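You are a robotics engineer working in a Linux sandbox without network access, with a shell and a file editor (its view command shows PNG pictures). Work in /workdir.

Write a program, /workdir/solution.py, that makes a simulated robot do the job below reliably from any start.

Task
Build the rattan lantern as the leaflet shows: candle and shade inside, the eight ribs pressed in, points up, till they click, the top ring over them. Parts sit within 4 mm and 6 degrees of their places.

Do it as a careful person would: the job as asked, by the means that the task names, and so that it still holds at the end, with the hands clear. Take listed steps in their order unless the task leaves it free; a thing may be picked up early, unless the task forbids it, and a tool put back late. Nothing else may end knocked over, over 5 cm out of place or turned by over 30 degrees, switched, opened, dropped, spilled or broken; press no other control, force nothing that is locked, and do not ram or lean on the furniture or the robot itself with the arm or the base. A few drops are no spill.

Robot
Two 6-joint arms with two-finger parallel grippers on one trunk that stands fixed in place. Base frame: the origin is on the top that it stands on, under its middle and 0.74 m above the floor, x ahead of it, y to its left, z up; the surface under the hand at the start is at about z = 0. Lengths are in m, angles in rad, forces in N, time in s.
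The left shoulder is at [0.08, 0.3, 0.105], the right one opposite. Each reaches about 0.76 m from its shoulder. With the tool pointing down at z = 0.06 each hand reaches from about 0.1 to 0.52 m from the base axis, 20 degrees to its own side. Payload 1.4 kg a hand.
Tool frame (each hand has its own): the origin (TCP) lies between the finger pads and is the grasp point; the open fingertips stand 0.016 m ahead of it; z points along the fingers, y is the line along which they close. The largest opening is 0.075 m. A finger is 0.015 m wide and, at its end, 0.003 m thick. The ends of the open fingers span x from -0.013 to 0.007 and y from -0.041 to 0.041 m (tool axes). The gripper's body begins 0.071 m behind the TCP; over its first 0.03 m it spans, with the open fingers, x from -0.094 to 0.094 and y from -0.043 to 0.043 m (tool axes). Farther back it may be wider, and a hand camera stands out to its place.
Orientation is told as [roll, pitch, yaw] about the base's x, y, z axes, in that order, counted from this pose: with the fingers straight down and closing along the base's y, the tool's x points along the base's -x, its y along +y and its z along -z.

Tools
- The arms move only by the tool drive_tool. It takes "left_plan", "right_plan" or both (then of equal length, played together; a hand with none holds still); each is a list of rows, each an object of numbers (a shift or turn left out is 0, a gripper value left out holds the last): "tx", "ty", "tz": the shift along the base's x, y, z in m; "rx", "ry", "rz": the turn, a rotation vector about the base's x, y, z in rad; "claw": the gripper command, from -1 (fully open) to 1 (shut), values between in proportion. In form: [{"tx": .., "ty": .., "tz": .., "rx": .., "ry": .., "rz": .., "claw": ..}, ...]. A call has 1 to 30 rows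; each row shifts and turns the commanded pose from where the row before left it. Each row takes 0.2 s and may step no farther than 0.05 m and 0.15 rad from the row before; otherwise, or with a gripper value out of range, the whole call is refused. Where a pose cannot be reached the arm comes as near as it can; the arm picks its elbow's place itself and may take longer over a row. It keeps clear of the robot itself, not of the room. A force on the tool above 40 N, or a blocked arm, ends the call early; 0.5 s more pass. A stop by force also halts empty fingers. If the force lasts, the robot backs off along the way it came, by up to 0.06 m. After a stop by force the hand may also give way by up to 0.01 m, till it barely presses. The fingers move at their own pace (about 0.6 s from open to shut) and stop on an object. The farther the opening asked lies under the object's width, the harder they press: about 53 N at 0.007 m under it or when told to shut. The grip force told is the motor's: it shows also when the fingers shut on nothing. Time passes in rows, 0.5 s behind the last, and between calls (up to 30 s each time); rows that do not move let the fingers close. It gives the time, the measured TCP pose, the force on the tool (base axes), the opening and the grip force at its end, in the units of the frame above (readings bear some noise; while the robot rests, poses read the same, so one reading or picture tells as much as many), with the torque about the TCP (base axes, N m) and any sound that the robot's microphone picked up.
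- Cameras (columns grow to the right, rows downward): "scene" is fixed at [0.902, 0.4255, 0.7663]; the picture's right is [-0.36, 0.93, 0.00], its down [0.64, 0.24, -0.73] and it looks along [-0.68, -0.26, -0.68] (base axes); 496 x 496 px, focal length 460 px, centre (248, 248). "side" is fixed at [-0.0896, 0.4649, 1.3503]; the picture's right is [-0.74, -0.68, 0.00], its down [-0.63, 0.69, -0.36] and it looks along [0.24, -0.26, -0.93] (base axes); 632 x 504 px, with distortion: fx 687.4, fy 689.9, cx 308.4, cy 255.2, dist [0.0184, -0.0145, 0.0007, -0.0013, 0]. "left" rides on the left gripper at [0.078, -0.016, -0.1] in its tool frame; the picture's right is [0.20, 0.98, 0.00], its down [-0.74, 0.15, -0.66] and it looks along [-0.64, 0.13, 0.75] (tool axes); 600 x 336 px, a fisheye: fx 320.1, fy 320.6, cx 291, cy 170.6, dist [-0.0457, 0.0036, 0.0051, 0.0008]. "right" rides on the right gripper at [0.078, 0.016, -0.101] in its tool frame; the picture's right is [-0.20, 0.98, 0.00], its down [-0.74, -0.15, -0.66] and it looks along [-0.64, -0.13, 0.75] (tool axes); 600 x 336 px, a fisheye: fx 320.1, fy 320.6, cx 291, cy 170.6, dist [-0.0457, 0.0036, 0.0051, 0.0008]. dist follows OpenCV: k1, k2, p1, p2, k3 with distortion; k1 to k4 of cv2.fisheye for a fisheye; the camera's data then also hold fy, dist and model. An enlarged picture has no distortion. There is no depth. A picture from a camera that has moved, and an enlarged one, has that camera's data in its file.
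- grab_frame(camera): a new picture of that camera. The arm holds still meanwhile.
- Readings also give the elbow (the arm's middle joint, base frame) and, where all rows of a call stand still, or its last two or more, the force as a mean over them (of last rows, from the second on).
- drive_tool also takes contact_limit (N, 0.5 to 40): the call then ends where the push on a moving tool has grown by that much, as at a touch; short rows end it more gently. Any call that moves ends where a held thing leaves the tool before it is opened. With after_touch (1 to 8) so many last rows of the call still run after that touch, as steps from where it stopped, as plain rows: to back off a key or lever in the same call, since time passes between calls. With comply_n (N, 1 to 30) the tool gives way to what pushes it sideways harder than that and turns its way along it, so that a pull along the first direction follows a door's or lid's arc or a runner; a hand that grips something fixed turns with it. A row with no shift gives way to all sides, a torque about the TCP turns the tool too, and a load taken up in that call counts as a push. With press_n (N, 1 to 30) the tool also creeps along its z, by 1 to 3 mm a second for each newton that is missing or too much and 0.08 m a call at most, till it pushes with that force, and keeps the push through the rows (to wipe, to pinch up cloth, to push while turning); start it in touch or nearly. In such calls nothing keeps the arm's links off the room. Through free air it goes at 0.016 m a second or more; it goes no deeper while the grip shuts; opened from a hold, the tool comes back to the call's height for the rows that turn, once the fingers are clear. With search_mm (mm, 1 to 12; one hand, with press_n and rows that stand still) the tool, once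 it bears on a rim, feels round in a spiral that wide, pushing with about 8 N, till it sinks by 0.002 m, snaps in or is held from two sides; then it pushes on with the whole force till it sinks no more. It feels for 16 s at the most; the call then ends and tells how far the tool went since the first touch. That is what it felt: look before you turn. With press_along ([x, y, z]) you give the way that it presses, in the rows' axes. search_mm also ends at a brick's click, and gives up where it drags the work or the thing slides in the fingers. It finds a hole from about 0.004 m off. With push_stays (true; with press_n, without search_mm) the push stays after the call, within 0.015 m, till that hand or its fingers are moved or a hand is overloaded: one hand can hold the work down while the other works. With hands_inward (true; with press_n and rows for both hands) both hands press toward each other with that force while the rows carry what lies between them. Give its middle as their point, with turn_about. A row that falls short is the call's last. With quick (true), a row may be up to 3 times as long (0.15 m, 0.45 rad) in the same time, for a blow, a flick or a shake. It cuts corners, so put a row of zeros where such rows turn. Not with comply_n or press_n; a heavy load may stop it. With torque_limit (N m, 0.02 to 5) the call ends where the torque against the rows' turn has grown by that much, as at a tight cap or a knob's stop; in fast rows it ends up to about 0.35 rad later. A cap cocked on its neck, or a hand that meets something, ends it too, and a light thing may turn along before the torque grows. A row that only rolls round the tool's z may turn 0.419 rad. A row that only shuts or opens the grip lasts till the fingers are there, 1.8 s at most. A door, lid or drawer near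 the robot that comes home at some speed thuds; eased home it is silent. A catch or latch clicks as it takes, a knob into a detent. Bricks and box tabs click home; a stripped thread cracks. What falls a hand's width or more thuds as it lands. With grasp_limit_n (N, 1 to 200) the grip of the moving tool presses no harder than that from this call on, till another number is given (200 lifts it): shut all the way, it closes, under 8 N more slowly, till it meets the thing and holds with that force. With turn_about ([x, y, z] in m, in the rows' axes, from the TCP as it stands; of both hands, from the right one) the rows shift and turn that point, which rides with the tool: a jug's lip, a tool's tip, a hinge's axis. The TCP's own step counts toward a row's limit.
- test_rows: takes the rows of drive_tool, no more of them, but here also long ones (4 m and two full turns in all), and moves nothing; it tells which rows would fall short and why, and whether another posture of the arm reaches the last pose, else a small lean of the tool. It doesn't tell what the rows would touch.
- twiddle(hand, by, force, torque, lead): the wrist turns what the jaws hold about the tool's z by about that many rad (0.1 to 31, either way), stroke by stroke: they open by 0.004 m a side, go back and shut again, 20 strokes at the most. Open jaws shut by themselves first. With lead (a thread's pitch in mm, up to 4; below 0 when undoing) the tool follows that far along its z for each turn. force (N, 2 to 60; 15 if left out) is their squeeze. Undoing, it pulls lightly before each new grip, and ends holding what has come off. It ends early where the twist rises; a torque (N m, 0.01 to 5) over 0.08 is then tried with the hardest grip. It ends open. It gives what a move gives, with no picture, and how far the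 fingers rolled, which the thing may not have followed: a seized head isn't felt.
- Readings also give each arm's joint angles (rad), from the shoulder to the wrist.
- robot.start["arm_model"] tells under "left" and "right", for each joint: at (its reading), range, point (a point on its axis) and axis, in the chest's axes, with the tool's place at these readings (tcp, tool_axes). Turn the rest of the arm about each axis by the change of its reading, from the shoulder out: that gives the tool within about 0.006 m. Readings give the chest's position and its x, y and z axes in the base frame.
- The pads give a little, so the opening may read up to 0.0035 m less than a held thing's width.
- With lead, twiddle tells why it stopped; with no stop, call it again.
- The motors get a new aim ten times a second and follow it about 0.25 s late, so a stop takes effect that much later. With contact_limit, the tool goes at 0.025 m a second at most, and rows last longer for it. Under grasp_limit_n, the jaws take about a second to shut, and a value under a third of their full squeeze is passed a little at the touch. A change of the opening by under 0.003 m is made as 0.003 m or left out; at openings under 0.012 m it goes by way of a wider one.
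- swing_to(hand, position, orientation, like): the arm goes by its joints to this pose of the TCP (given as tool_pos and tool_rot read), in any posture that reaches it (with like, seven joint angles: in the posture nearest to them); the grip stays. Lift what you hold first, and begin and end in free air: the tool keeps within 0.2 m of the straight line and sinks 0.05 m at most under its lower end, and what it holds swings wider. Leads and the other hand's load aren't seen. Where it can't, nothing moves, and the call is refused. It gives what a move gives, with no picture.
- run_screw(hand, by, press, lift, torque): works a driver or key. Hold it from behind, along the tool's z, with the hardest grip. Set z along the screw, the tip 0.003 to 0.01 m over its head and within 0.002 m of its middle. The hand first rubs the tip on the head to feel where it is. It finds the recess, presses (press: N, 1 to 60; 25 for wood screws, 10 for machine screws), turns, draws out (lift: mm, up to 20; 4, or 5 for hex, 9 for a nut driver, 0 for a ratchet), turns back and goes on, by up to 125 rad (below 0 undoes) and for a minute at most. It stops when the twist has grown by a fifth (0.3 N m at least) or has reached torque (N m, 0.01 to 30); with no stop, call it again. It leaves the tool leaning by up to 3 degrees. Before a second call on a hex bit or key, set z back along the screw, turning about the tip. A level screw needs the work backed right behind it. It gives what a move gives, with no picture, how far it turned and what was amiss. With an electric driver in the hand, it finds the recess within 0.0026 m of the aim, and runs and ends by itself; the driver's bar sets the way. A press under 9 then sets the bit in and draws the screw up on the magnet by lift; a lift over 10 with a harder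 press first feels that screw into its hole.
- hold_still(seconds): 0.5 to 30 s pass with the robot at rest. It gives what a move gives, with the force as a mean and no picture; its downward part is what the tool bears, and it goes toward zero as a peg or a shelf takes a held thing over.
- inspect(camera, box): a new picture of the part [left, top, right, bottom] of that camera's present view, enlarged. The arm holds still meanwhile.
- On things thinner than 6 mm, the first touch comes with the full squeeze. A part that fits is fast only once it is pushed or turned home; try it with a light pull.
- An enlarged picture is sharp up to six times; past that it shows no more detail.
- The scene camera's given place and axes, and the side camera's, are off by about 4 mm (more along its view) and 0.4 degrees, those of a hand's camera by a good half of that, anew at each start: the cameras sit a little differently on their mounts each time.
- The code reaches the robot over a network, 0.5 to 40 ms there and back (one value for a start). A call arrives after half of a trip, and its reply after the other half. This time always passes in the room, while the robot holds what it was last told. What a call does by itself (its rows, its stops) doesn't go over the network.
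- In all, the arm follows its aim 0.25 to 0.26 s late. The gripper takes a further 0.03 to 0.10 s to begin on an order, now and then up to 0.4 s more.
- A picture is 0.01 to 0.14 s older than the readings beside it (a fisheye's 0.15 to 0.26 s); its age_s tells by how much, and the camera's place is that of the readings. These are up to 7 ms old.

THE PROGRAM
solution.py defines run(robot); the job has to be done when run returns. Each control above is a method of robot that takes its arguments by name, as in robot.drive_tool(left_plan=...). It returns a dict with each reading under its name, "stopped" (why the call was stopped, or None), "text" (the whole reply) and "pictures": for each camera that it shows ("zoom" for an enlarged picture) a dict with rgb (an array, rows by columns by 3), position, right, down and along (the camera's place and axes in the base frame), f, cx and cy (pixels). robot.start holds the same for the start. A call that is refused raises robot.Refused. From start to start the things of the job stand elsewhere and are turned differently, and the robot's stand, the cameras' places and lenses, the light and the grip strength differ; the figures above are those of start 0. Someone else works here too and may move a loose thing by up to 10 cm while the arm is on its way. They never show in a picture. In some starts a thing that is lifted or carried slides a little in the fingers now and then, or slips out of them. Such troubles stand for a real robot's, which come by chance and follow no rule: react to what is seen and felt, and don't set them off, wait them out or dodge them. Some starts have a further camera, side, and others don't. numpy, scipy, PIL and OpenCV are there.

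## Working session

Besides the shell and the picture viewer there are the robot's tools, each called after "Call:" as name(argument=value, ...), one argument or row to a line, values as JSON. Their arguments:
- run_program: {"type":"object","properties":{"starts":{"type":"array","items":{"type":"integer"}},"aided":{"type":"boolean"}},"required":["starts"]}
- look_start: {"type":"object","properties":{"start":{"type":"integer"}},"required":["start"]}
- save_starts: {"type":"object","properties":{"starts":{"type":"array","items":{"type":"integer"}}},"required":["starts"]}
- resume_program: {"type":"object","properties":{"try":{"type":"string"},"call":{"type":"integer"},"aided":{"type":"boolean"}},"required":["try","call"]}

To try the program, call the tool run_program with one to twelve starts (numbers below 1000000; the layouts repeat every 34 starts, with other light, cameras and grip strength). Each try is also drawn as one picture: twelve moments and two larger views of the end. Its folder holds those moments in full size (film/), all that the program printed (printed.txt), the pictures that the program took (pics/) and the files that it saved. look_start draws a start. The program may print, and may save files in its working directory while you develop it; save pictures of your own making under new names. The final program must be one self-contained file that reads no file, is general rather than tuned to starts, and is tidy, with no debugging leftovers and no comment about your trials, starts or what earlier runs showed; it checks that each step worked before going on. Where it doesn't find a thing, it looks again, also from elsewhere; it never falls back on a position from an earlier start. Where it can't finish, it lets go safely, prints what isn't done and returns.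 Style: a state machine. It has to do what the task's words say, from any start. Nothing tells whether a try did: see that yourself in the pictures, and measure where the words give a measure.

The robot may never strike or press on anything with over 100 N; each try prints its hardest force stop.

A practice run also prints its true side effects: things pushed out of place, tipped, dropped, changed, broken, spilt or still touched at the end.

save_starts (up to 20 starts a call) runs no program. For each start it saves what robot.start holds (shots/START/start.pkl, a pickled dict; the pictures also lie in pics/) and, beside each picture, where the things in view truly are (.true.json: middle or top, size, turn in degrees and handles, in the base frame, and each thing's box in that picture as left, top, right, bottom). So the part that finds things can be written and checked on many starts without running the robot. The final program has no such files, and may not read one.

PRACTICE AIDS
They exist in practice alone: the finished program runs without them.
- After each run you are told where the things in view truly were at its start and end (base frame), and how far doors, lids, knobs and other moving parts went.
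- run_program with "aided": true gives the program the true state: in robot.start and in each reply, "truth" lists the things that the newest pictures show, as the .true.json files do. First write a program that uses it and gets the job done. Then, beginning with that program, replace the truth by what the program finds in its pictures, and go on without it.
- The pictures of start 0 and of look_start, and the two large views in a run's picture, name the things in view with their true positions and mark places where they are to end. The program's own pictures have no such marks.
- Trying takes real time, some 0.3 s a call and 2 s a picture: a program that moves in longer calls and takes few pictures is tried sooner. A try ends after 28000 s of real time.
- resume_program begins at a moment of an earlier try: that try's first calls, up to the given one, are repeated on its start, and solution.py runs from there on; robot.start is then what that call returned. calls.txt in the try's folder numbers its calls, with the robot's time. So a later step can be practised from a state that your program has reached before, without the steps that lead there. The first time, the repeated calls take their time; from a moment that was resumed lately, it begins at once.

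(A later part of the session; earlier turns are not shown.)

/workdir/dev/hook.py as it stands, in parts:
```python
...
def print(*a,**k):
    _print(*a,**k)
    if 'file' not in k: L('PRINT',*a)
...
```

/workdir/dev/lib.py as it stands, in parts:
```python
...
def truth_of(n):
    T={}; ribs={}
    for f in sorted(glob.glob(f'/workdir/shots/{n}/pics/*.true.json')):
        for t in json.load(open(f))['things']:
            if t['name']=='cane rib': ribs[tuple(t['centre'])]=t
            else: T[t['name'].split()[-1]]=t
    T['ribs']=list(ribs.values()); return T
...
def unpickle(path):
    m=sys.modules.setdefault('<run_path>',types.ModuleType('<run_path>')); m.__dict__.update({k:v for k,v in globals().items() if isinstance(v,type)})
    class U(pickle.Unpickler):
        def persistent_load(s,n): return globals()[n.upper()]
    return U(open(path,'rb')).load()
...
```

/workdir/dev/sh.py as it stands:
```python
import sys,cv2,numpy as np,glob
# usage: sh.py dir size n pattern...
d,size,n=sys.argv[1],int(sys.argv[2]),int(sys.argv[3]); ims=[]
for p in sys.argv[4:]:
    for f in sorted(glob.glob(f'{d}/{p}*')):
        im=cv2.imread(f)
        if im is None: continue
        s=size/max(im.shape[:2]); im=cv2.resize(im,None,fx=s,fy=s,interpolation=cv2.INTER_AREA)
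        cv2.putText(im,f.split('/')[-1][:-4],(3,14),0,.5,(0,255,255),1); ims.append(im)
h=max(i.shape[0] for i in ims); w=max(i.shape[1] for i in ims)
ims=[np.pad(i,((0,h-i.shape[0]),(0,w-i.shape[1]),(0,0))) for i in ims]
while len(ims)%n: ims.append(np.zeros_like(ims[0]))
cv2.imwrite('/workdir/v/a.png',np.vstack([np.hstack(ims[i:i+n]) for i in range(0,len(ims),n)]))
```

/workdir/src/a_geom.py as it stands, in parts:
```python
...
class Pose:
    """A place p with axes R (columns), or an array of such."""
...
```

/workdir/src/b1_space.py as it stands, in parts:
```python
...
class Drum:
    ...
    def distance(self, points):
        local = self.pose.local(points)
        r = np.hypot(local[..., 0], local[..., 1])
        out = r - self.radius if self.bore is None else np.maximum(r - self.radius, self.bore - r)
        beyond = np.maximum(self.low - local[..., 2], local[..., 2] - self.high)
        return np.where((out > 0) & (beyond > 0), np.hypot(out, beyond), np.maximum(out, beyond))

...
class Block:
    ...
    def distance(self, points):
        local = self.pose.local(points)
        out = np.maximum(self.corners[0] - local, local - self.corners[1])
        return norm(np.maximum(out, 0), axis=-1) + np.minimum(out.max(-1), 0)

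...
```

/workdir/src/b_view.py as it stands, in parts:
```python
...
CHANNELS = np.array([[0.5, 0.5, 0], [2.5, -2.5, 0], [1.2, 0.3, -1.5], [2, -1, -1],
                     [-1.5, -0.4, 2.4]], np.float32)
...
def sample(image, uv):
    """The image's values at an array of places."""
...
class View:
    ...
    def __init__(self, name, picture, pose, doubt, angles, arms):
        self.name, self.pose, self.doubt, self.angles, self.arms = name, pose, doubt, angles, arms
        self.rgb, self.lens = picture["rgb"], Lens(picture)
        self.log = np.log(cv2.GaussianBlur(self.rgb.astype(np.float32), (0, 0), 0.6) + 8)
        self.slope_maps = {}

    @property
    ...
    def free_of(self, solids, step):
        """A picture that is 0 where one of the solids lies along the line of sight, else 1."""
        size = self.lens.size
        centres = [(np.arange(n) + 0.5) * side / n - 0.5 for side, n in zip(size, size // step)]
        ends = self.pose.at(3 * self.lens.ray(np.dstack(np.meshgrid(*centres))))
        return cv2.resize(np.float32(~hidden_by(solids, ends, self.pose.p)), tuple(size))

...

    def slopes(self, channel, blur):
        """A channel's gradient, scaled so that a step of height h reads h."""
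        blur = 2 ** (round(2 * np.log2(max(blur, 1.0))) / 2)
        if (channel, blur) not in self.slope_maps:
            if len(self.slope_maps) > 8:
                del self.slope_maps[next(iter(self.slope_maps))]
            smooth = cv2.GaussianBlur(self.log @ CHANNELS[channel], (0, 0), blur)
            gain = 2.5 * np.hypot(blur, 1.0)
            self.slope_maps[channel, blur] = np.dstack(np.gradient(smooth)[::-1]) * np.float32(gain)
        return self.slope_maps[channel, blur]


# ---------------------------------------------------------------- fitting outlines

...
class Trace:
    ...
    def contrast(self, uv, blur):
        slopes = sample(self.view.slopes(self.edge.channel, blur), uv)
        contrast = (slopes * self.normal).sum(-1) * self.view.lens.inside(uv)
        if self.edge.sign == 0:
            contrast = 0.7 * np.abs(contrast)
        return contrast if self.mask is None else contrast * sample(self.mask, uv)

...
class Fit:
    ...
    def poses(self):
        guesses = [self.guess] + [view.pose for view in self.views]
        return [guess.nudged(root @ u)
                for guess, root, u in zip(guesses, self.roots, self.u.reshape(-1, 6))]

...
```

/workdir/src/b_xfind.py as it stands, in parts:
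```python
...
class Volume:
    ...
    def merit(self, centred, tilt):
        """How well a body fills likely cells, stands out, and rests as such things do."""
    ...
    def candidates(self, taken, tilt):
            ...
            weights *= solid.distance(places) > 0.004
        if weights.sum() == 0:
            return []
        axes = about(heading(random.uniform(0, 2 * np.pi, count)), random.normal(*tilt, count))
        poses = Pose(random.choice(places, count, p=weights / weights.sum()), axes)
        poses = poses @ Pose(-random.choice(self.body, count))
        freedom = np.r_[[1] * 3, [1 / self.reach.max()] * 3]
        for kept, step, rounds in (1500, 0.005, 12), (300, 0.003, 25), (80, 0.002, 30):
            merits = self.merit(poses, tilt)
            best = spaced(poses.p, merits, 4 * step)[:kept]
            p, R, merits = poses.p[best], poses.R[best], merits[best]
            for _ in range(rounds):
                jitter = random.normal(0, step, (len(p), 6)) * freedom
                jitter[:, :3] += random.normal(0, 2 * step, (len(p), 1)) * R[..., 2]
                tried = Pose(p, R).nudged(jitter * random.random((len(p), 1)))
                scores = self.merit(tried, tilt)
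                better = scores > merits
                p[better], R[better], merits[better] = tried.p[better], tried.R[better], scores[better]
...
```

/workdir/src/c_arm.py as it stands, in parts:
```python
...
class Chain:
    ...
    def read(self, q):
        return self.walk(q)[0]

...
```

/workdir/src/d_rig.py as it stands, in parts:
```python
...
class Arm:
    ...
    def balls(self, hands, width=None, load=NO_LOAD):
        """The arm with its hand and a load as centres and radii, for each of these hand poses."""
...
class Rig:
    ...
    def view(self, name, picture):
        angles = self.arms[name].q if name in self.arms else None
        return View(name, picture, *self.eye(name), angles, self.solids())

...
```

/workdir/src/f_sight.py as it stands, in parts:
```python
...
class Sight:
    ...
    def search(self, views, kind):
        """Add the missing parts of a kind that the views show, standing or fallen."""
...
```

Call:
resume_program(
  try="021_start42",
  call=65,
)

```text
start 42: the program ran to its end; ended at 198 s after 99 calls; force stops 0; side effects: none; picture: runs/023_start42/film.png
truly, at the start (base frame, m): battery candle middle [0.133, 0.441, 0.022], turned 89.0 degrees; woven shade middle [0.31, 0.485, 0.062], turned -90.0 degrees; top ring middle [0.368, 0.326, 0.017], turned 171.0 degrees; cane rib middle [0.285, -0.04, 0.084], turned -90.0 degrees; cane rib middle [0.285, -0.095, 0.084], turned -90.0 degrees; cane rib middle [0.285, -0.15, 0.084], turned -90.0 degrees; cane rib middle [0.285, -0.205, 0.084], turned -90.0 degrees; cane rib middle [0.37, -0.04, 0.084], turned -90.0 degrees; cane rib middle [0.37, -0.095, 0.084], turned -90.0 degrees; cane rib middle [0.37, -0.15, 0.084], turned -90.0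 degrees; cane rib middle [0.37, -0.205, 0.084], turned -90.0 degrees; lantern base middle [0.32, 0.15, 0.024], turned -90.0 degrees; lantern work board middle [0.34, 0.15, 0.018], turned -90.0 degrees; leaflet middle [0.613, 0.094, 0.133], turned -92.0 degrees; teal work t-shirt middle [0.466, 0.698, 0.046], its own corners (two of the hem, then the upper outer ends) [[0.509, 0.797, 0.002], [0.49, 0.765, 0.002], [0.426, 0.795, 0.031], [0.44, 0.794, 0.004]], the middle of its top edge [0.445, 0.64, 0.079], 12% lying open
truly, at the end (base frame, m): battery candle middle [0.133, 0.441, 0.022], turned 89.0 degrees; woven shade middle [0.31, 0.485, 0.062], turned -90.0 degrees; top ring middle [0.368, 0.326, 0.017], turned 171.0 degrees; cane rib middle [0.285, -0.04, 0.084], turned -90.0 degrees; cane rib middle [0.285, -0.095, 0.084], turned -90.0 degrees; cane rib middle [0.285, -0.15, 0.084], turned -90.0 degrees; cane rib middle [0.285, -0.205, 0.084], turned -90.0 degrees; cane rib middle [0.37, -0.04, 0.084], turned -90.0 degrees; cane rib middle [0.37, -0.095, 0.084], turned -90.0 degrees; cane rib middle [0.37, -0.15, 0.084], turned -90.0 degrees; cane rib middle [0.37, -0.205, 0.084], turned -90.0 degrees; lantern base middle [0.32, 0.15, 0.024], turned -90.0 degrees; lantern work board middle [0.34, 0.15, 0.018], turned -90.0 degrees
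[0.0764 0.4579 0.096 ] 0.0746
plan 0.02  140j  140j  140j    ok    ok    ok    ok
plan 0.05  140j  140j   75b   40b    ok    ok    ok
plan 0.08  140j  140j   75b   55b    ok    ok    ok
plan 0.11  140j  140j   65b   60b    ok    ok    ok
plan 0.14  140b  130b   60b   60b    ok    ok    ok
plan 0.17  140b  135b   60b   60b    ok    ok    ok
plan 0.2  140b  115b   60b   50b    ok    ok    ok
vert 0.02  120b   70b   70b    ok    ok    ok    ok
vert 0.05  140j   80b   70b   30b    ok    ok    ok
vert 0.08  140j   80b   70b   30b    ok    ok    ok
vert 0.11  140j   80b   50b   25b    ok    ok    ok
vert 0.14  140j   75b   25b   15b    ok    ok    ok
vert 0.17  140j   65b   10b    ok    ok    ok    ok
vert 0.2  140j  140j  140j  140j    ok    ok    ok
left hand would fall short: row 1, 2, 3, 4, 5, 6, 7, 8, 9, 10, 11, 12, 13, 14, 15, 16, 17, 18, 19, 20, 21, 22, 23, 24, 25, 26, 27 (row 1: joint 4 at its end (1 is at the shoulder); short by 0.03 m and 0.0 rad; no clear posture reaches the last pose from here; it does with the tool turned by [-0.157, -0.175, -0.105] rad about the base axes)
left hand would fall short: row 14, 15, 16, 17, 18, 19, 20, 21, 22, 23, 24, 25, 26, 27 (row 14: the arm would meet the robot's body; short by 0.005 m and 0.0 rad; no clear posture reaches the last pose from here)
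```

```bash
cd /workdir && cat > dev/t15.py <<'E'
exec(open('/workdir/dev/lib.py').read())
import re
job,n,name=unpickle('runs/021_start42/st_62_choose.pkl')
a=job.rig.arms['left']
out=pickle.load(open('runs/023_start42/probe.pkl','rb'))
blk=Block(Pose(a.foot),[-0.036,-0.1,0],[0.036,0.1,0.047])
def gap(x,y,z,R):
    c,r=a.balls(Pose([x,y,z],R),0.075); c=c[9:]; r=r[9:]
    return 1e3*(blk.distance(c)-r).min(),1e3*(a.column.distance(c)-r).min()
for name,x,y,R,t in out:
    m=re.search(r'row (\d+)',t)
    if m and 'body' in t:
        z=0.14-0.005*(int(m.group(1))-1); print(name,round(x,2),round(y,2),round(z,3),np.round(gap(x,y,z,R)),re.search(r'short by [\d.]+',t).group(0))
    elif not m and y<0.49: print('   ok',name,round(x,2),round(y,2),np.round(np.min([gap(x,y,z,R) for z in np.arange(.01,.14,.005)],0)))
E
python3 dev/t15.py
```

```text
   ok plan 0.02 0.46 [16. 55.]
   ok plan 0.02 0.48 [31. 72.]
plan 0.05 0.44 0.075 [ 9. 23.] short by 0.006
plan 0.05 0.46 0.04 [11. 41.] short by 0.003
   ok plan 0.05 0.48 [15. 60.]
plan 0.08 0.44 0.075 [ 9. 15.] short by 0.005
plan 0.08 0.46 0.055 [12. 35.] short by 0.004
   ok plan 0.08 0.48 [14. 55.]
plan 0.11 0.44 0.065 [ 7. 16.] short by 0.006
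plan 0.11 0.46 0.06 [15. 36.] short by 0.004
   ok plan 0.11 0.48 [14. 56.]
plan 0.14 0.4 0.14 [ 85. -23.] short by 0.03
plan 0.14 0.42 0.13 [76. -3.] short by 0.003
plan 0.14 0.44 0.06 [ 8. 17.] short by 0.006
plan 0.14 0.46 0.06 [10. 37.] short by 0.006
   ok plan 0.14 0.48 [15. 57.]
plan 0.17 0.4 0.14 [ 88. -23.] short by 0.048
plan 0.17 0.42 0.135 [83. -3.] short by 0.005
plan 0.17 0.44 0.06 [ 8. 17.] short by 0.006
plan 0.17 0.46 0.06 [10. 37.] short by 0.006
   ok plan 0.17 0.48 [17. 57.]
plan 0.2 0.4 0.14 [ 88. -12.] short by 0.069
plan 0.2 0.42 0.115 [63.  6.] short by 0.005
plan 0.2 0.44 0.06 [ 8. 24.] short by 0.006
plan 0.2 0.46 0.05 [ 2. 43.] short by 0.005
   ok plan 0.2 0.48 [17. 62.]
vert 0.02 0.4 0.12 [57. -4.] short by 0.007
vert 0.02 0.42 0.07 [ 7. 12.] short by 0.005
vert 0.02 0.44 0.07 [ 7. 29.] short by 0.003
   ok vert 0.02 0.46 [ 9. 48.]
   ok vert 0.02 0.48 [24. 66.]
vert 0.05 0.42 0.08 [17.  0.] short by 0.005
vert 0.05 0.44 0.07 [ 7. 20.] short by 0.005
vert 0.05 0.46 0.03 [15. 40.] short by 0.008
   ok vert 0.05 0.48 [23. 60.]
vert 0.08 0.42 0.08 [17.  0.] short by 0.007
vert 0.08 0.44 0.07 [ 7. 20.] short by 0.005
vert 0.08 0.46 0.03 [15. 40.] short by 0.007
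   ok vert 0.08 0.48 [23. 59.]
vert 0.11 0.42 0.08 [20.  1.] short by 0.006
vert 0.11 0.44 0.05 [ 0. 21.] short by 0.008
vert 0.11 0.46 0.025 [13. 41.] short by 0.007
   ok vert 0.11 0.48 [24. 60.]
vert 0.14 0.42 0.075 [38.  1.] short by 0.004
vert 0.14 0.44 0.025 [ 5. 21.] short by 0.006
vert 0.14 0.46 0.015 [10. 41.] short by 0.003
   ok vert 0.14 0.48 [24. 61.]
vert 0.17 0.42 0.065 [52.  4.] short by 0.003
vert 0.17 0.44 0.01 [ 9. 24.] short by 0.003
   ok vert 0.17 0.46 [12. 43.]
   ok vert 0.17 0.48 [26. 63.]
   ok vert 0.2 0.48 [33. 71.]
```

```bash
cd /workdir && cp -r src /tmp/src_021 && python3 dev/t10.py runs/021_start{42,36,38,53}/views_*.pkl 2>&1 | tail -12; python3 - <<'E'
import re
def sub(path,a,b,n=1):
    s=open(path).read(); assert s.count(a)>=1,(path,a); open(path,'w').write(s.replace(a,b) if n==0 else s.replace(a,b,n))
p='/workdir/src/b_view.py'
sub(p,"        self.slope_maps = {}\n","")
s=open(p).read(); i=s.index("    def slopes(self"); j=s.index("# ---------------------------------------------------------------- fitting")
s=s[:i]+'''    def slopes(self, channel, blur, uv):
        """A channel's gradient at these places, scaled so that a step of height h reads h."""
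        blur, flat, size = max(blur, 1.0), uv.reshape(-1, 2), self.lens.size
        low = np.clip(flat.min(0) - 3 * blur - 2, 0, size - 4).astype(int)
        high = np.clip(flat.max(0) + 3 * blur + 3, low + 4, size).astype(int)
        patch = cv2.transform(self.log[low[1]:high[1], low[0]:high[0]], CHANNELS[channel][None])
        smooth = cv2.GaussianBlur(patch, (0, 0), blur)
        gradient = cv2.merge([cv2.Sobel(smooth, -1, *way, ksize=1) for way in ((1, 0), (0, 1))])
        return sample(gradient, uv - low) * (1.25 * np.hypot(blur, 1.0))


'''+s[j:]
s=s.replace("slopes = sample(self.view.slopes(self.edge.channel, blur), uv)","slopes = self.view.slopes(self.edge.channel, blur, uv)")
open(p,'w').write(s)
p='/workdir/src/b_xfind.py'
sub(p,"            merits = self.merit(poses, tilt)\n","""            merits = np.concatenate([self.merit(poses[k:k + 1500], tilt)
                                     for k in range(0, len(poses.p), 1500)])
""")
E
python3 dev/t16.py runs/021_start42/views_62.pkl;  python3 dev/t10.py runs/021_start{42,36,38,53}/views_*.pkl 2>&1 | tail -12
```

```text
021_start42 16 candle 1 e2 t90 s0.37/0.34 m0.42/0.37 | shade 1 e1 t1 s0.85/0.44 m0.42/0.22 | rib 8 e4 t1 s0.69/0.00 m0.45/0.18 | ring 1 e1 t0 s0.72/0.09 m0.40/0.21 31s
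021_start36 5 candle 0 e-1 t0 s0.00/0.15 m0.00/0.32 | shade 0 e-1 t0 s0.00/0.26 m0.00/0.20 | rib 6 e249 t2 s0.00/0.87 m0.00/0.52 | ring 1 e164 t0 s0.00/0.66 m0.00/0.43 22s
021_start36 16 candle 1 e2 t0 s0.78/0.00 m0.52/0.30 | shade 1 e1 t0 s0.82/0.14 m0.41/0.22 | rib 8 e4 t2 s0.62/0.64 m0.43/0.28 | ring 1 e1 t1 s0.64/0.07 m0.32/0.21 28s
021_start38 16 candle 1 e10 t0 s0.87/0.77 m0.45/0.31 | shade 1 e17 t0 s0.00/0.74 m0.00/0.35 | rib 8 e23 t2 s0.00/0.88 m0.22/0.55 | ring 1 e11 t0 s0.68/0.14 m0.38/0.29 31s
021_start53 16 candle 1 e1 t1 s0.87/0.31 m0.51/0.26 | shade 1 e2 t1 s0.73/0.28 m0.34/0.24 | rib 8 e3 t7 s0.77/0.00 m0.50/0.21 | ring 1 e1 t1 s0.71/0.00 m0.37/0.32 30s
start (79.0625, 78.78515625)
views 16 (136.73046875, 136.5703125)
   __init__ [184. 219.] 1.7
   candidates [172. 227.] 0.7
   try_guess [176. 227.] 1.1
   try_guess [176. 227.] 0.3
   try_guess [176. 227.] 0.5
   try_guess [176. 227.] 0.5
   candidates [176. 230.] 0.7
   try_guess [177. 230.] 2.0
   try_guess [177. 230.] 0.6
   try_guess [177. 230.] 0.7
   try_guess [177. 230.] 0.4
candle (164.24609375, 230.4375)
   __init__ [223. 230.] 1.5
   candidates [232. 232.] 0.7
   try_guess [232. 232.] 1.4
   try_guess [232. 232.] 1.3
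   try_guess [232. 232.] 2.0
shade (151.41796875, 231.87109375)
   __init__ [223. 232.] 1.3
   candidates [223. 232.] 0.5
   try_guess [223. 232.] 1.5
   try_guess [223. 232.] 1.8
   try_guess [223. 232.] 1.7
   try_guess [229. 232.] 1.6
   try_guess [242. 242.] 1.5
   try_guess [255. 255.] 1.4
   try_guess [268. 268.] 1.4
   try_guess [281. 281.] 1.4
rib (163.62890625, 280.875)
   __init__ [227. 281.] 1.4
   candidates [250. 281.] 1.3
   try_guess [250. 281.] 3.2
   try_guess [250. 281.] 2.7
ring (163.890625, 280.875)
021_start42 16 candle 1 e2 t90 s0.33/0.24 m0.42/0.37 | shade 1 e1 t1 s0.84/0.48 m0.42/0.22 | rib 8 e5 t1 s0.70/0.00 m0.45/0.18 | ring 1 e1 t0 s0.77/0.08 m0.40/0.21 40s
021_start36 5 candle 0 e-1 t0 s0.00/0.15 m0.00/0.32 | shade 0 e-1 t0 s0.00/0.22 m0.00/0.20 | rib 5 e249 t1 s0.00/0.87 m0.00/0.52 | ring 1 e164 t0 s0.00/0.68 m0.00/0.41 28s
021_start36 16 candle 1 e1 t0 s0.77/0.00 m0.52/0.30 | shade 1 e1 t0 s0.83/0.14 m0.41/0.21 | rib 8 e3 t2 s0.60/0.67 m0.43/0.28 | ring 1 e1 t0 s0.63/0.10 m0.32/0.23 38s
021_start38 16 candle 1 e10 t0 s0.86/0.78 m0.45/0.31 | shade 1 e17 t0 s0.00/0.75 m0.00/0.35 | rib 8 e23 t2 s0.00/0.89 m0.22/0.55 | ring 1 e11 t0 s0.71/0.18 m0.38/0.30 43s
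021_start53 16 candle 1 e1 t1 s0.85/0.29 m0.51/0.26 | shade 1 e2 t1 s0.72/0.23 m0.32/0.24 | rib 8 e4 t6 s0.79/0.00 m0.50/0.21 | ring 1 e1 t1 s0.73/0.07 m0.37/0.19 40s
```

```bash
cd /workdir && sed -i 's/return cv2.resize(np.float32(~hidden_by(solids, ends, self.pose.p)), tuple(size))/return cv2.resize(np.uint8(~hidden_by(solids, ends, self.pose.p)), tuple(size))/' src/b_view.py && grep -v ' tr ' runs/021_start38/log.txt | cut -c1-260 | head -70; python3 - <<'E'
exec(open('/workdir/dev/lib.py').read())
T=truth_of(4)
for k,v in T.items():
    if k!='ribs': print(k,v['centre'])
print([r['centre'] for r in T['ribs']])
E
```

```text
[   0 c0] STATE begin 
[   1 c1]    mv l err [0.3, -1.3, -0.4] lag [-4.1, -3.8, 3.8, -3.4, -3.3, -1.7] F [1.9, 1.0, -0.1] 
[   1 c2]    mv r err [-1.5, -0.3, -0.1] lag [0.7, 3.0, -3.1, -1.1, 0.3, 0.8] F [-1.6, -0.1, -2.3] 
[   4 c6]    f1 base 0.15 sc24/166 at [577.4, 115.5, 9.0] d [15.4, 9.5, 0.0] tilt [0.0, 0.0] sd [7.8, 8.9, 0.0, 0.0]
[   4 c6]    f2 ring 0.13 sc15/120 at [570.4, 112.2, 9.0] d [8.4, 6.2, 0.0] tilt [0.0, 0.0] sd [7.7, 8.6, 0.0, 0.0]
[   6 c7]    f3 base 0.21 sc44/212 at [257.3, 496.2, 9.0] d [3.3, 8.2, 0.0] tilt [0.0, 0.0] sd [6.9, 8.1, 0.0, 0.0]
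[   6 c7]    f4 ring 0.22 sc38/172 at [231.2, 494.7, 9.0] d [-22.8, 6.7, 0.0] tilt [0.0, 0.0] sd [6.5, 8.1, 0.0, 0.0]
[   8 c9]    f5 base 0.15 si32/218 at [526.0, 262.2, 9.0] d [-16.0, -5.8, 0.0] tilt [0.0, 0.0] sd [6.8, 7.1, 0.0, 0.0]
[   8 c9]    f6 ring 0.18 si32/183 at [521.2, 254.3, 9.0] d [-20.8, -13.7, 0.0] tilt [0.0, 0.0] sd [5.8, 6.8, 0.0, 0.0]
[  10 c10]    f7 base 0.12 si26/218 at [572.9, 78.1, 9.0] d [-5.1, -23.9, 0.0] tilt [0.0, 0.0] sd [7.2, 7.4, 0.0, 0.0]
[  10 c10]    f8 ring 0.16 si29/186 at [583.9, 101.3, 9.0] d [5.9, -0.7, 0.0] tilt [0.0, 0.0] sd [7.0, 7.4, 0.0, 0.0]
[  11 c11]    f9 base 0.26 si56/219 at [451.4, 409.0, 9.0] d [3.4, -9.0, 0.0] tilt [0.0, 0.0] sd [5.5, 6.7, 0.0, 0.0]
[  11 c11]    f10 ring 0.30 si54/185 at [433.5, 419.8, 9.0] d [-14.5, 1.8, 0.0] tilt [0.0, 0.0] sd [5.2, 6.5, 0.0, 0.0]
[  14 c15]    f11 base 0.19 sc41/212 at [246.4, 500.8, 9.0] d [-7.6, 12.8, 0.0] tilt [0.0, 0.0] sd [7.0, 8.0, 0.0, 0.0]
[  15 c15]    f12 ring 0.21 sc35/169 at [232.1, 498.9, 9.0] d [-21.9, 10.9, 0.0] tilt [0.0, 0.0] sd [6.7, 7.9, 0.0, 0.0]
[  16 c16]    f13 base 0.13 sc27/212 at [552.5, 392.1, 9.0] d [-1.5, 10.1, 0.0] tilt [0.0, 0.0] sd [6.7, 8.3, 0.0, 0.0]
[  16 c16]    f14 ring 0.16 sc24/155 at [545.8, 365.2, 9.0] d [-8.2, -16.8, 0.0] tilt [0.0, 0.0] sd [6.9, 8.4, 0.0, 0.0]
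[  18 c18]    f15 base 0.17 si35/217 at [530.2, 261.9, 9.0] d [-11.8, -6.1, 0.0] tilt [0.0, 0.0] sd [6.8, 7.0, 0.0, 0.0]
[  18 c18]    f16 ring 0.19 si35/188 at [539.0, 272.9, 9.0] d [-3.0, 4.9, 0.0] tilt [0.0, 0.0] sd [5.9, 7.0, 0.0, 0.0]
[  19 c19]    f17 base 0.12 si25/217 at [585.8, 105.7, 9.0] d [7.8, 3.7, 0.0] tilt [0.0, 0.0] sd [7.2, 7.5, 0.0, 0.0]
[  19 c19]    f18 ring 0.16 si29/186 at [580.3, 103.9, 9.0] d [2.3, 1.9, 0.0] tilt [0.0, 0.0] sd [6.8, 7.3, 0.0, 0.0]
[  20 c20]    f19 base 0.14 si30/216 at [566.9, 229.9, 9.0] d [-13.1, -16.1, 0.0] tilt [0.0, 0.0] sd [6.4, 7.1, 0.0, 0.0]
[  20 c20]    f20 ring 0.12 si22/186 at [548.4, 242.9, 9.0] d [-31.6, -3.1, 0.0] tilt [0.0, 0.0] sd [7.3, 7.3, 0.0, 0.0]
[  24 c23]    f21 base 0.92 le199/217 at [328.1, 146.9, 9.0] d [4.1, 2.9, 0.0] tilt [0.0, 0.0] sd [9.5, 9.2, 0.0, 0.0]
[  24 c23]    f22 ring 0.36 le67/184 at [328.9, 146.8, 9.0] d [4.9, 2.8, 0.0] tilt [0.0, 0.0] sd [9.5, 9.2, 0.0, 0.0]
[  24 c23] STATE calibrate 
[  25 c24]    f23 base 0.25 si53/217 eye 1.3 5.9
[  27 c26]    f24 base 0.71 le153/217 eye 6.9 49.3
[  28 c27]    f25 base 0.19 si41/217 eye 0.9 2.5
[  31 c29]    f26 base 0.88 le192/219 eye 9.2 10.3
[  31 c30]    f27 base 0.44 sc57/130 eye 4.5 11.6
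[  32 c31]    f28 base 0.33 si71/217 eye 1.2 5.0
[  34 c33]    f29 base 0.93 le191/205 eye 3.1 16.6
[  35 c34]    f30 base 0.24 si53/217 eye 0.6 6.2
[  38 c36]    f31 base 0.87 le189/218 eye 1.2 6.0
[  40 c37]    f32 base 0.38 si56/150 eye 0.5 4.7
[  44 c40]    f33 base 0.89 ri193/218 eye 13.3 85.4
[  45 c41]    f34 base 0.29 si63/217 eye 0.7 5.1
[  50 c44]    f35 base 0.95 ri206/217 eye 5.6 13.5
[  51 c45]    f36 base 0.29 si63/217 eye 0.8 5.4
[  53 c47]    f37 base 0.89 ri194/218 eye 4.3 23.3
[  54 c48]    f38 base 0.29 si62/217 eye 0.8 5.5
[  58 c51]    f39 base 0.92 ri201/219 eye 5.0 3.3
[  59 c52]    f40 base 0.29 si62/217 eye 0.1 6.0
[  60 c53] STATE survey 
[ 116 c86]    cand candle [(0.45, [223, 341, 15], 0), (0.31, [234, 321, 5], 7), (0.28, [-4, -604, 35], 14), (0.26, [-9, -641, 26], 11)]
[ 127 c86]    f41 candle 0.76 le54/75 le56/72 le59/71 le62/74 le11/17 le52/75 le26/37 ri39/75 ri47/63 sc62/71 si63/75 at [222.1, 343.7, 8.7] d [-0.7, 2.4, -6.3] tilt [0.1, -0.3] sd [0.9, 0.9, 0.8, 4.8]
[ 133 c86]    f42 candle 0.39 le18/74 le7/74 le3/71 le12/72 le3/12 le53/75 le6/14 ri45/75 ri47/58 ri0/16 sc16/72 si58/75 at [224.6, 323.2, 9.5] d [-9.7, 2.5, 4.8] tilt [0.5, -0.2] sd [1.0, 1.1, 1.3, 7.6]
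[ 135 c86]    f43 candle 0.19 le18/74 le10/74 at [-4.8, -601.3, 21.5] d [-0.5, 2.7, -13.9] tilt [15.8, -8.0] sd [3.1, 4.7, 3.1, 45.4]
[ 136 c86]    f44 candle 0.20 le17/75 le8/51 at [-9.0, -637.4, 16.3] d [-0.2, 3.2, -9.5] tilt [16.1, -4.3] sd [3.2, 4.8, 3.2, 42.3]
candle [0.223, 0.351, 0.047]
shade [0.23, 0.499, 0.062]
ring [0.395, 0.345, 0.017]
base [0.32, 0.15, 0.024]
leaflet [0.626, 0.242, 0.133]
board [0.34, 0.15, 0.018]
t-shirt [0.466, 0.698, 0.046]
[[0.285, -0.04, 0.084], [0.285, -0.095, 0.084], [0.285, -0.15, 0.084], [0.285, -0.205, 0.084], [0.37, -0.04, 0.084], [0.37, -0.095, 0.084], [0.37, -0.15, 0.084], [0.37, -0.205, 0.084]]
```

```bash
cd /workdir && ls runs/021_start38/pics | head -30; python3 - <<'E'
import cv2,glob,numpy as np
d='/workdir/runs/021_start38/'
fs=sorted(glob.glob(d+'pics/*scene.png'))[:3]+sorted(glob.glob(d+'pics/*side.png'))[1:2]+glob.glob(d+'f027*')+glob.glob(d+'f040*')
print(fs)
ims=[cv2.resize(cv2.imread(f),(500,500)) for f in fs]
cv2.imwrite('/workdir/v/a.png',np.vstack([np.hstack(ims[:3]),np.hstack(ims[3:6])]))
E
```

```text
000_left.json
000_left.png
000_right.json
000_right.png
000_scene.json
000_scene.png
000_side.json
000_side.png
006_scene.json
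006_scene.png
007_zoom.json
007_zoom.png
008_zoom.json
008_zoom.png
009_side.json
009_side.png
010_zoom.json
010_zoom.png
011_zoom.json
011_zoom.png
012_zoom.json
012_zoom.png
016_scene.json
016_scene.png
017_zoom.json
017_zoom.png
018_zoom.json
018_zoom.png
019_side.json
019_side.png
['/workdir/runs/021_start38/pics/000_scene.png', '/workdir/runs/021_start38/pics/006_scene.png', '/workdir/runs/021_start38/pics/016_scene.png', '/workdir/runs/021_start38/pics/009_side.png', '/workdir/runs/021_start38/f027_base_0.jpg', '/workdir/runs/021_start38/f040_base_0.jpg']
```

View /workdir/v/a.png

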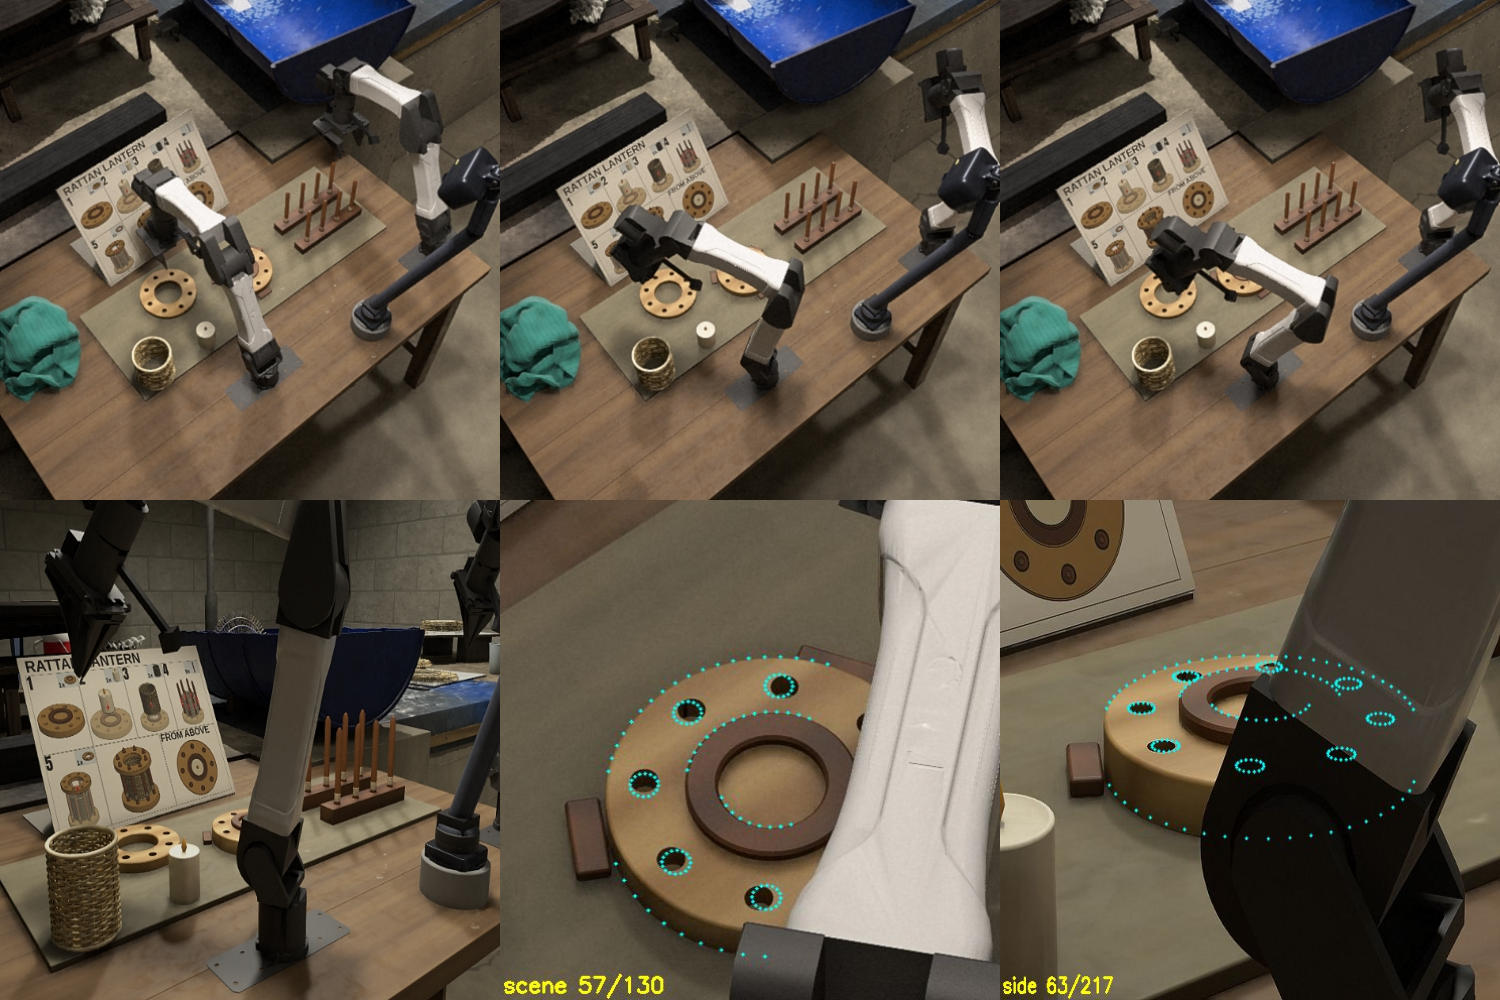

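```bash
cd /workdir && grep -n "STATE approach ring" runs/021_start36/log.txt | head; awk '/STATE approach ring/{f=1} f' runs/021_start36/log.txt | cut -c1-230 | head -64; python3 dev/sh.py runs/021_start36 330 4 f240 f241 f242 f243 f244 f245 f246 f247 f248 f249
```

```text
593:[ 601 c407] STATE approach ring left w3.1
678:[ 675 c455] STATE approach ring left w54.5
696:[ 693 c471] STATE approach ring left w4.0
[ 601 c407] STATE approach ring left w3.1
[ 604 c409]    tr l True to [456.4, 284.0, 113.6] err [0.2, -1.0, -0.8]
[ 605 c410]    f234 ring 0.79 le146/185 at [393.2, 338.8, 7.9] d [1.4, -3.0, -0.8] tilt [0.0, -0.4] sd [0.4, 0.4, 0.4, 2.4]
[ 605 c410]    f235 ring 0.76 le141/186 at [393.3, 338.9, 8.1] d [1.5, -2.9, -0.6] tilt [-0.0, -0.7] sd [0.4, 0.4, 0.4, 2.3]
[ 605 c410]   refind True 3.5
[ 607 c411]    tr l True to [342.5, 381.3, 92.6] err [0.3, -0.9, 0.5]
[ 608 c412]    f236 ring 0.71 le124/175 at [394.6, 339.8, 10.1] d [1.3, 0.9, 2.1] tilt [-0.3, 0.0] sd [0.4, 0.4, 0.4, 2.3]
[ 608 c412]    f237 ring 0.73 le128/175 at [394.7, 339.8, 10.2] d [1.5, 1.0, 2.2] tilt [-0.5, 0.0] sd [0.4, 0.4, 0.4, 2.4]
[ 608 c412]   refind False 2.7
[ 608 c412] STATE grasp ring left w57.8
[ 609 c413]    mv l err [-0.9, -0.9, 0.3] lag [-4.4, 0.8, 1.4, -5.5, -7.9, -7.4] F [-0.3, 0.0, 1.1] 
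[ 609 c414]    mv l err [1.4, 0.4, 3.1] lag [-4.4, 0.8, 1.4, -5.5, -7.9, -7.4] F [-3.3, -2.3, 8.6] 
[ 612 c416]    mv l err [-1.6, -1.6, -2.5] lag [-6.8, -0.9, -1.4, -9.4, -9.1, -10.4] F [0.4, -1.5, -1.8] 
[ 612 c416] STATE carry ring left w36.7
[ 614 c417]    tr r True to [319.8, -449.8, 280.0] err [1.2, 1.1, -1.9]
[ 616 c418]    tr l True to [345.0, 192.9, 208.9] err [-2.2, -1.9, -1.0]
[ 619 c419]    tr r True to [326.6, 56.3, 316.3] err [0.1, 1.6, -0.3]
[ 619 c419] STATE align ring left w36.7
[ 620 c420]    f238 shape 0.55 sc111/203 eye 2.7 1.6
[ 620 c421]    f239 shape 0.67 ri115/173 eye 3.1 6.0
[ 621 c422]    f240 shape 0.07 le2/5 eye 0.4 0.8
[ 622 c423]    f241 shape 0.47 si103/219 eye 11.8 7.8
[ 622 c423]    f242 ring 0.15 sc11/103 ri26/173 si16/89 at [311.6, 140.7, 183.5] d [-2.4, -3.6, -2.1] tilt [0.6, 0.9] sd [0.3, 0.3, 0.3, 4.5]
[ 623 c423]    f243 ring 0.14 sc14/106 ri19/156 si22/150 at [314.1, 162.7, 174.1] d [0.1, 18.5, -11.5] tilt [11.7, -9.2] sd [0.3, 0.3, 0.3, 3.0]
[ 626 c424]    tr r True to [233.0, 138.3, 276.1] err [0.3, -0.3, -1.5]
[ 627 c425]    f244 shape 0.69 ri140/204 eye 2.0 3.9
[ 627 c425]    f245 ring 0.11 sc8/92 ri17/170 si11/84 ri20/169 at [308.1, 145.1, 188.4] d [-5.9, 0.8, 2.8] tilt [6.8, 0.5] sd [0.3, 0.3, 0.3, 3.9]
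[ 628 c425]    f246 ring 0.11 sc7/89 ri16/162 si8/93 ri24/177 at [308.3, 150.5, 189.0] d [-5.7, 6.3, 3.4] tilt [8.4, -1.0] sd [0.3, 0.3, 0.2, 3.7]
[ 631 c426]    tr r True to [328.1, 24.9, 285.4] err [0.9, 0.6, -1.1]
[ 632 c427]    f247 shape 0.66 ri130/197 eye 0.5 7.4
[ 634 c427]    f248 ring 0.11 sc7/91 ri19/173 si16/82 ri14/171 ri17/165 at [308.6, 143.0, 187.9] d [-5.4, -1.2, 2.3] tilt [2.2, 5.7] sd [0.3, 0.3, 0.2, 3.4]
[ 634 c427]    f249 ring 0.12 sc21/115 ri14/155 si18/152 ri22/170 ri14/158 at [319.6, 171.1, 167.0] d [5.5, 26.8, -18.6] tilt [2.3, -8.7] sd [0.2, 0.2, 0.2, 2.8]
[ 634 c427] PRINT align: the ring in the hand is not made out
[ 634 c427] STATE recover ring left w36.5
[ 635 c428]    mv l err [-2.4, -1.0, -1.5] lag [-3.8, 0.9, -3.3, -3.0, -1.1, -4.6] F [-0.8, 0.3, -0.9] 
[ 635 c428] STATE carry ring left w36.5
[ 636 c429]    tr l True to [345.0, 192.9, 208.9] err [-3.2, -1.3, -2.0]
[ 637 c430]    tr r True to [284.1, 25.0, 355.2] err [0.1, 0.5, -0.9]
[ 637 c430] STATE align ring left w36.5
[ 638 c431]    f250 shape 0.61 sc123/204 eye 2.9 2.0
[ 639 c432]    f251 shape 0.67 ri135/204 eye 2.5 4.6
[ 639 c433]    f252 shape 0.37 le11/14 eye 1.7 5.1
[ 640 c434]    f253 shape 0.47 si102/218 eye 5.7 3.4
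[ 640 c434]    f254 ring 0.15 sc13/104 ri21/175 si21/92 at [310.4, 140.6, 182.1] d [-3.1, -4.1, -2.7] tilt [1.7, -0.8] sd [0.4, 0.4, 0.3, 4.3]
[ 641 c434]    f255 ring 0.14 sc19/135 ri16/171 si25/143 at [320.1, 162.8, 158.4] d [6.6, 18.1, -26.5] tilt [-3.6, -4.2] sd [0.3, 0.3, 0.2, 3.6]
[ 643 c435]    tr r True to [464.2, 76.3, 352.7] err [-0.0, 0.4, 1.1]
[ 643 c436]    f256 shape 0.62 ri124/200 eye 2.3 4.2
[ 644 c436]    f257 ring 0.16 sc12/100 ri21/173 si24/92 ri25/171 at [310.3, 141.3, 182.1] d [-3.2, -3.5, -2.7] tilt [1.6, -1.1] sd [0.3, 0.3, 0.3, 3.9]
[ 644 c436]    f258 ring 0.12 sc17/106 ri17/164 si15/144 ri21/167 at [313.4, 165.2, 170.9] d [-0.1, 20.5, -13.9] tilt [9.9, -12.3] sd [0.3, 0.3, 0.2, 2.7]
[ 651 c438]    tr r True to [227.2, 143.2, 279.2] err [0.5, 0.5, -1.3]
[ 652 c439]    f259 shape 0.66 ri118/178 eye 1.1 6.5
[ 652 c439]    f260 ring 0.14 sc15/103 ri19/174 si19/91 ri21/171 ri25/176 at [310.8, 140.9, 182.5] d [-2.6, -3.8, -2.4] tilt [1.4, -0.7] sd [0.3, 0.3, 0.2, 2.9]
[ 653 c439]    f261 ring 0.11 sc13/147 ri18/162 si7/139 ri25/173 ri22/158 at [352.6, 150.7, 155.8] d [39.2, 6.0, -29.1] tilt [8.7, -16.1] sd [0.3, 0.2, 0.2, 3.0]
[ 653 c439] PRINT align: the ring in the hand is not made out
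[ 653 c439] STATE recover ring left w36.5
[ 654 c440]    mv l err [-2.4, -1.5, -1.6] lag [-6.5, -3.8, 1.8, -8.0, -3.8, -5.4] F [-1.2, 0.2, -1.1] 
[ 654 c440] STATE carry ring left w36.5
[ 655 c441]    tr l True to [345.0, 192.9, 208.9] err [-3.3, -1.2, -1.5]
[ 656 c442]    tr r True to [298.9, 29.6, 332.8] err [0.6, 0.7, -2.0]
[ 656 c442] STATE align ring left w36.5
[ 656 c443]    f262 shape 0.62 sc126/204 eye 2.9 2.2
[ 657 c444]    f263 shape 0.68 ri133/196 eye 1.8 17.4
[ 658 c445]    f264 shape 0.27 le8/14 eye 0.7 1.7
[ 659 c446]    f265 shape 0.45 si98/218 eye 6.1 3.7
```

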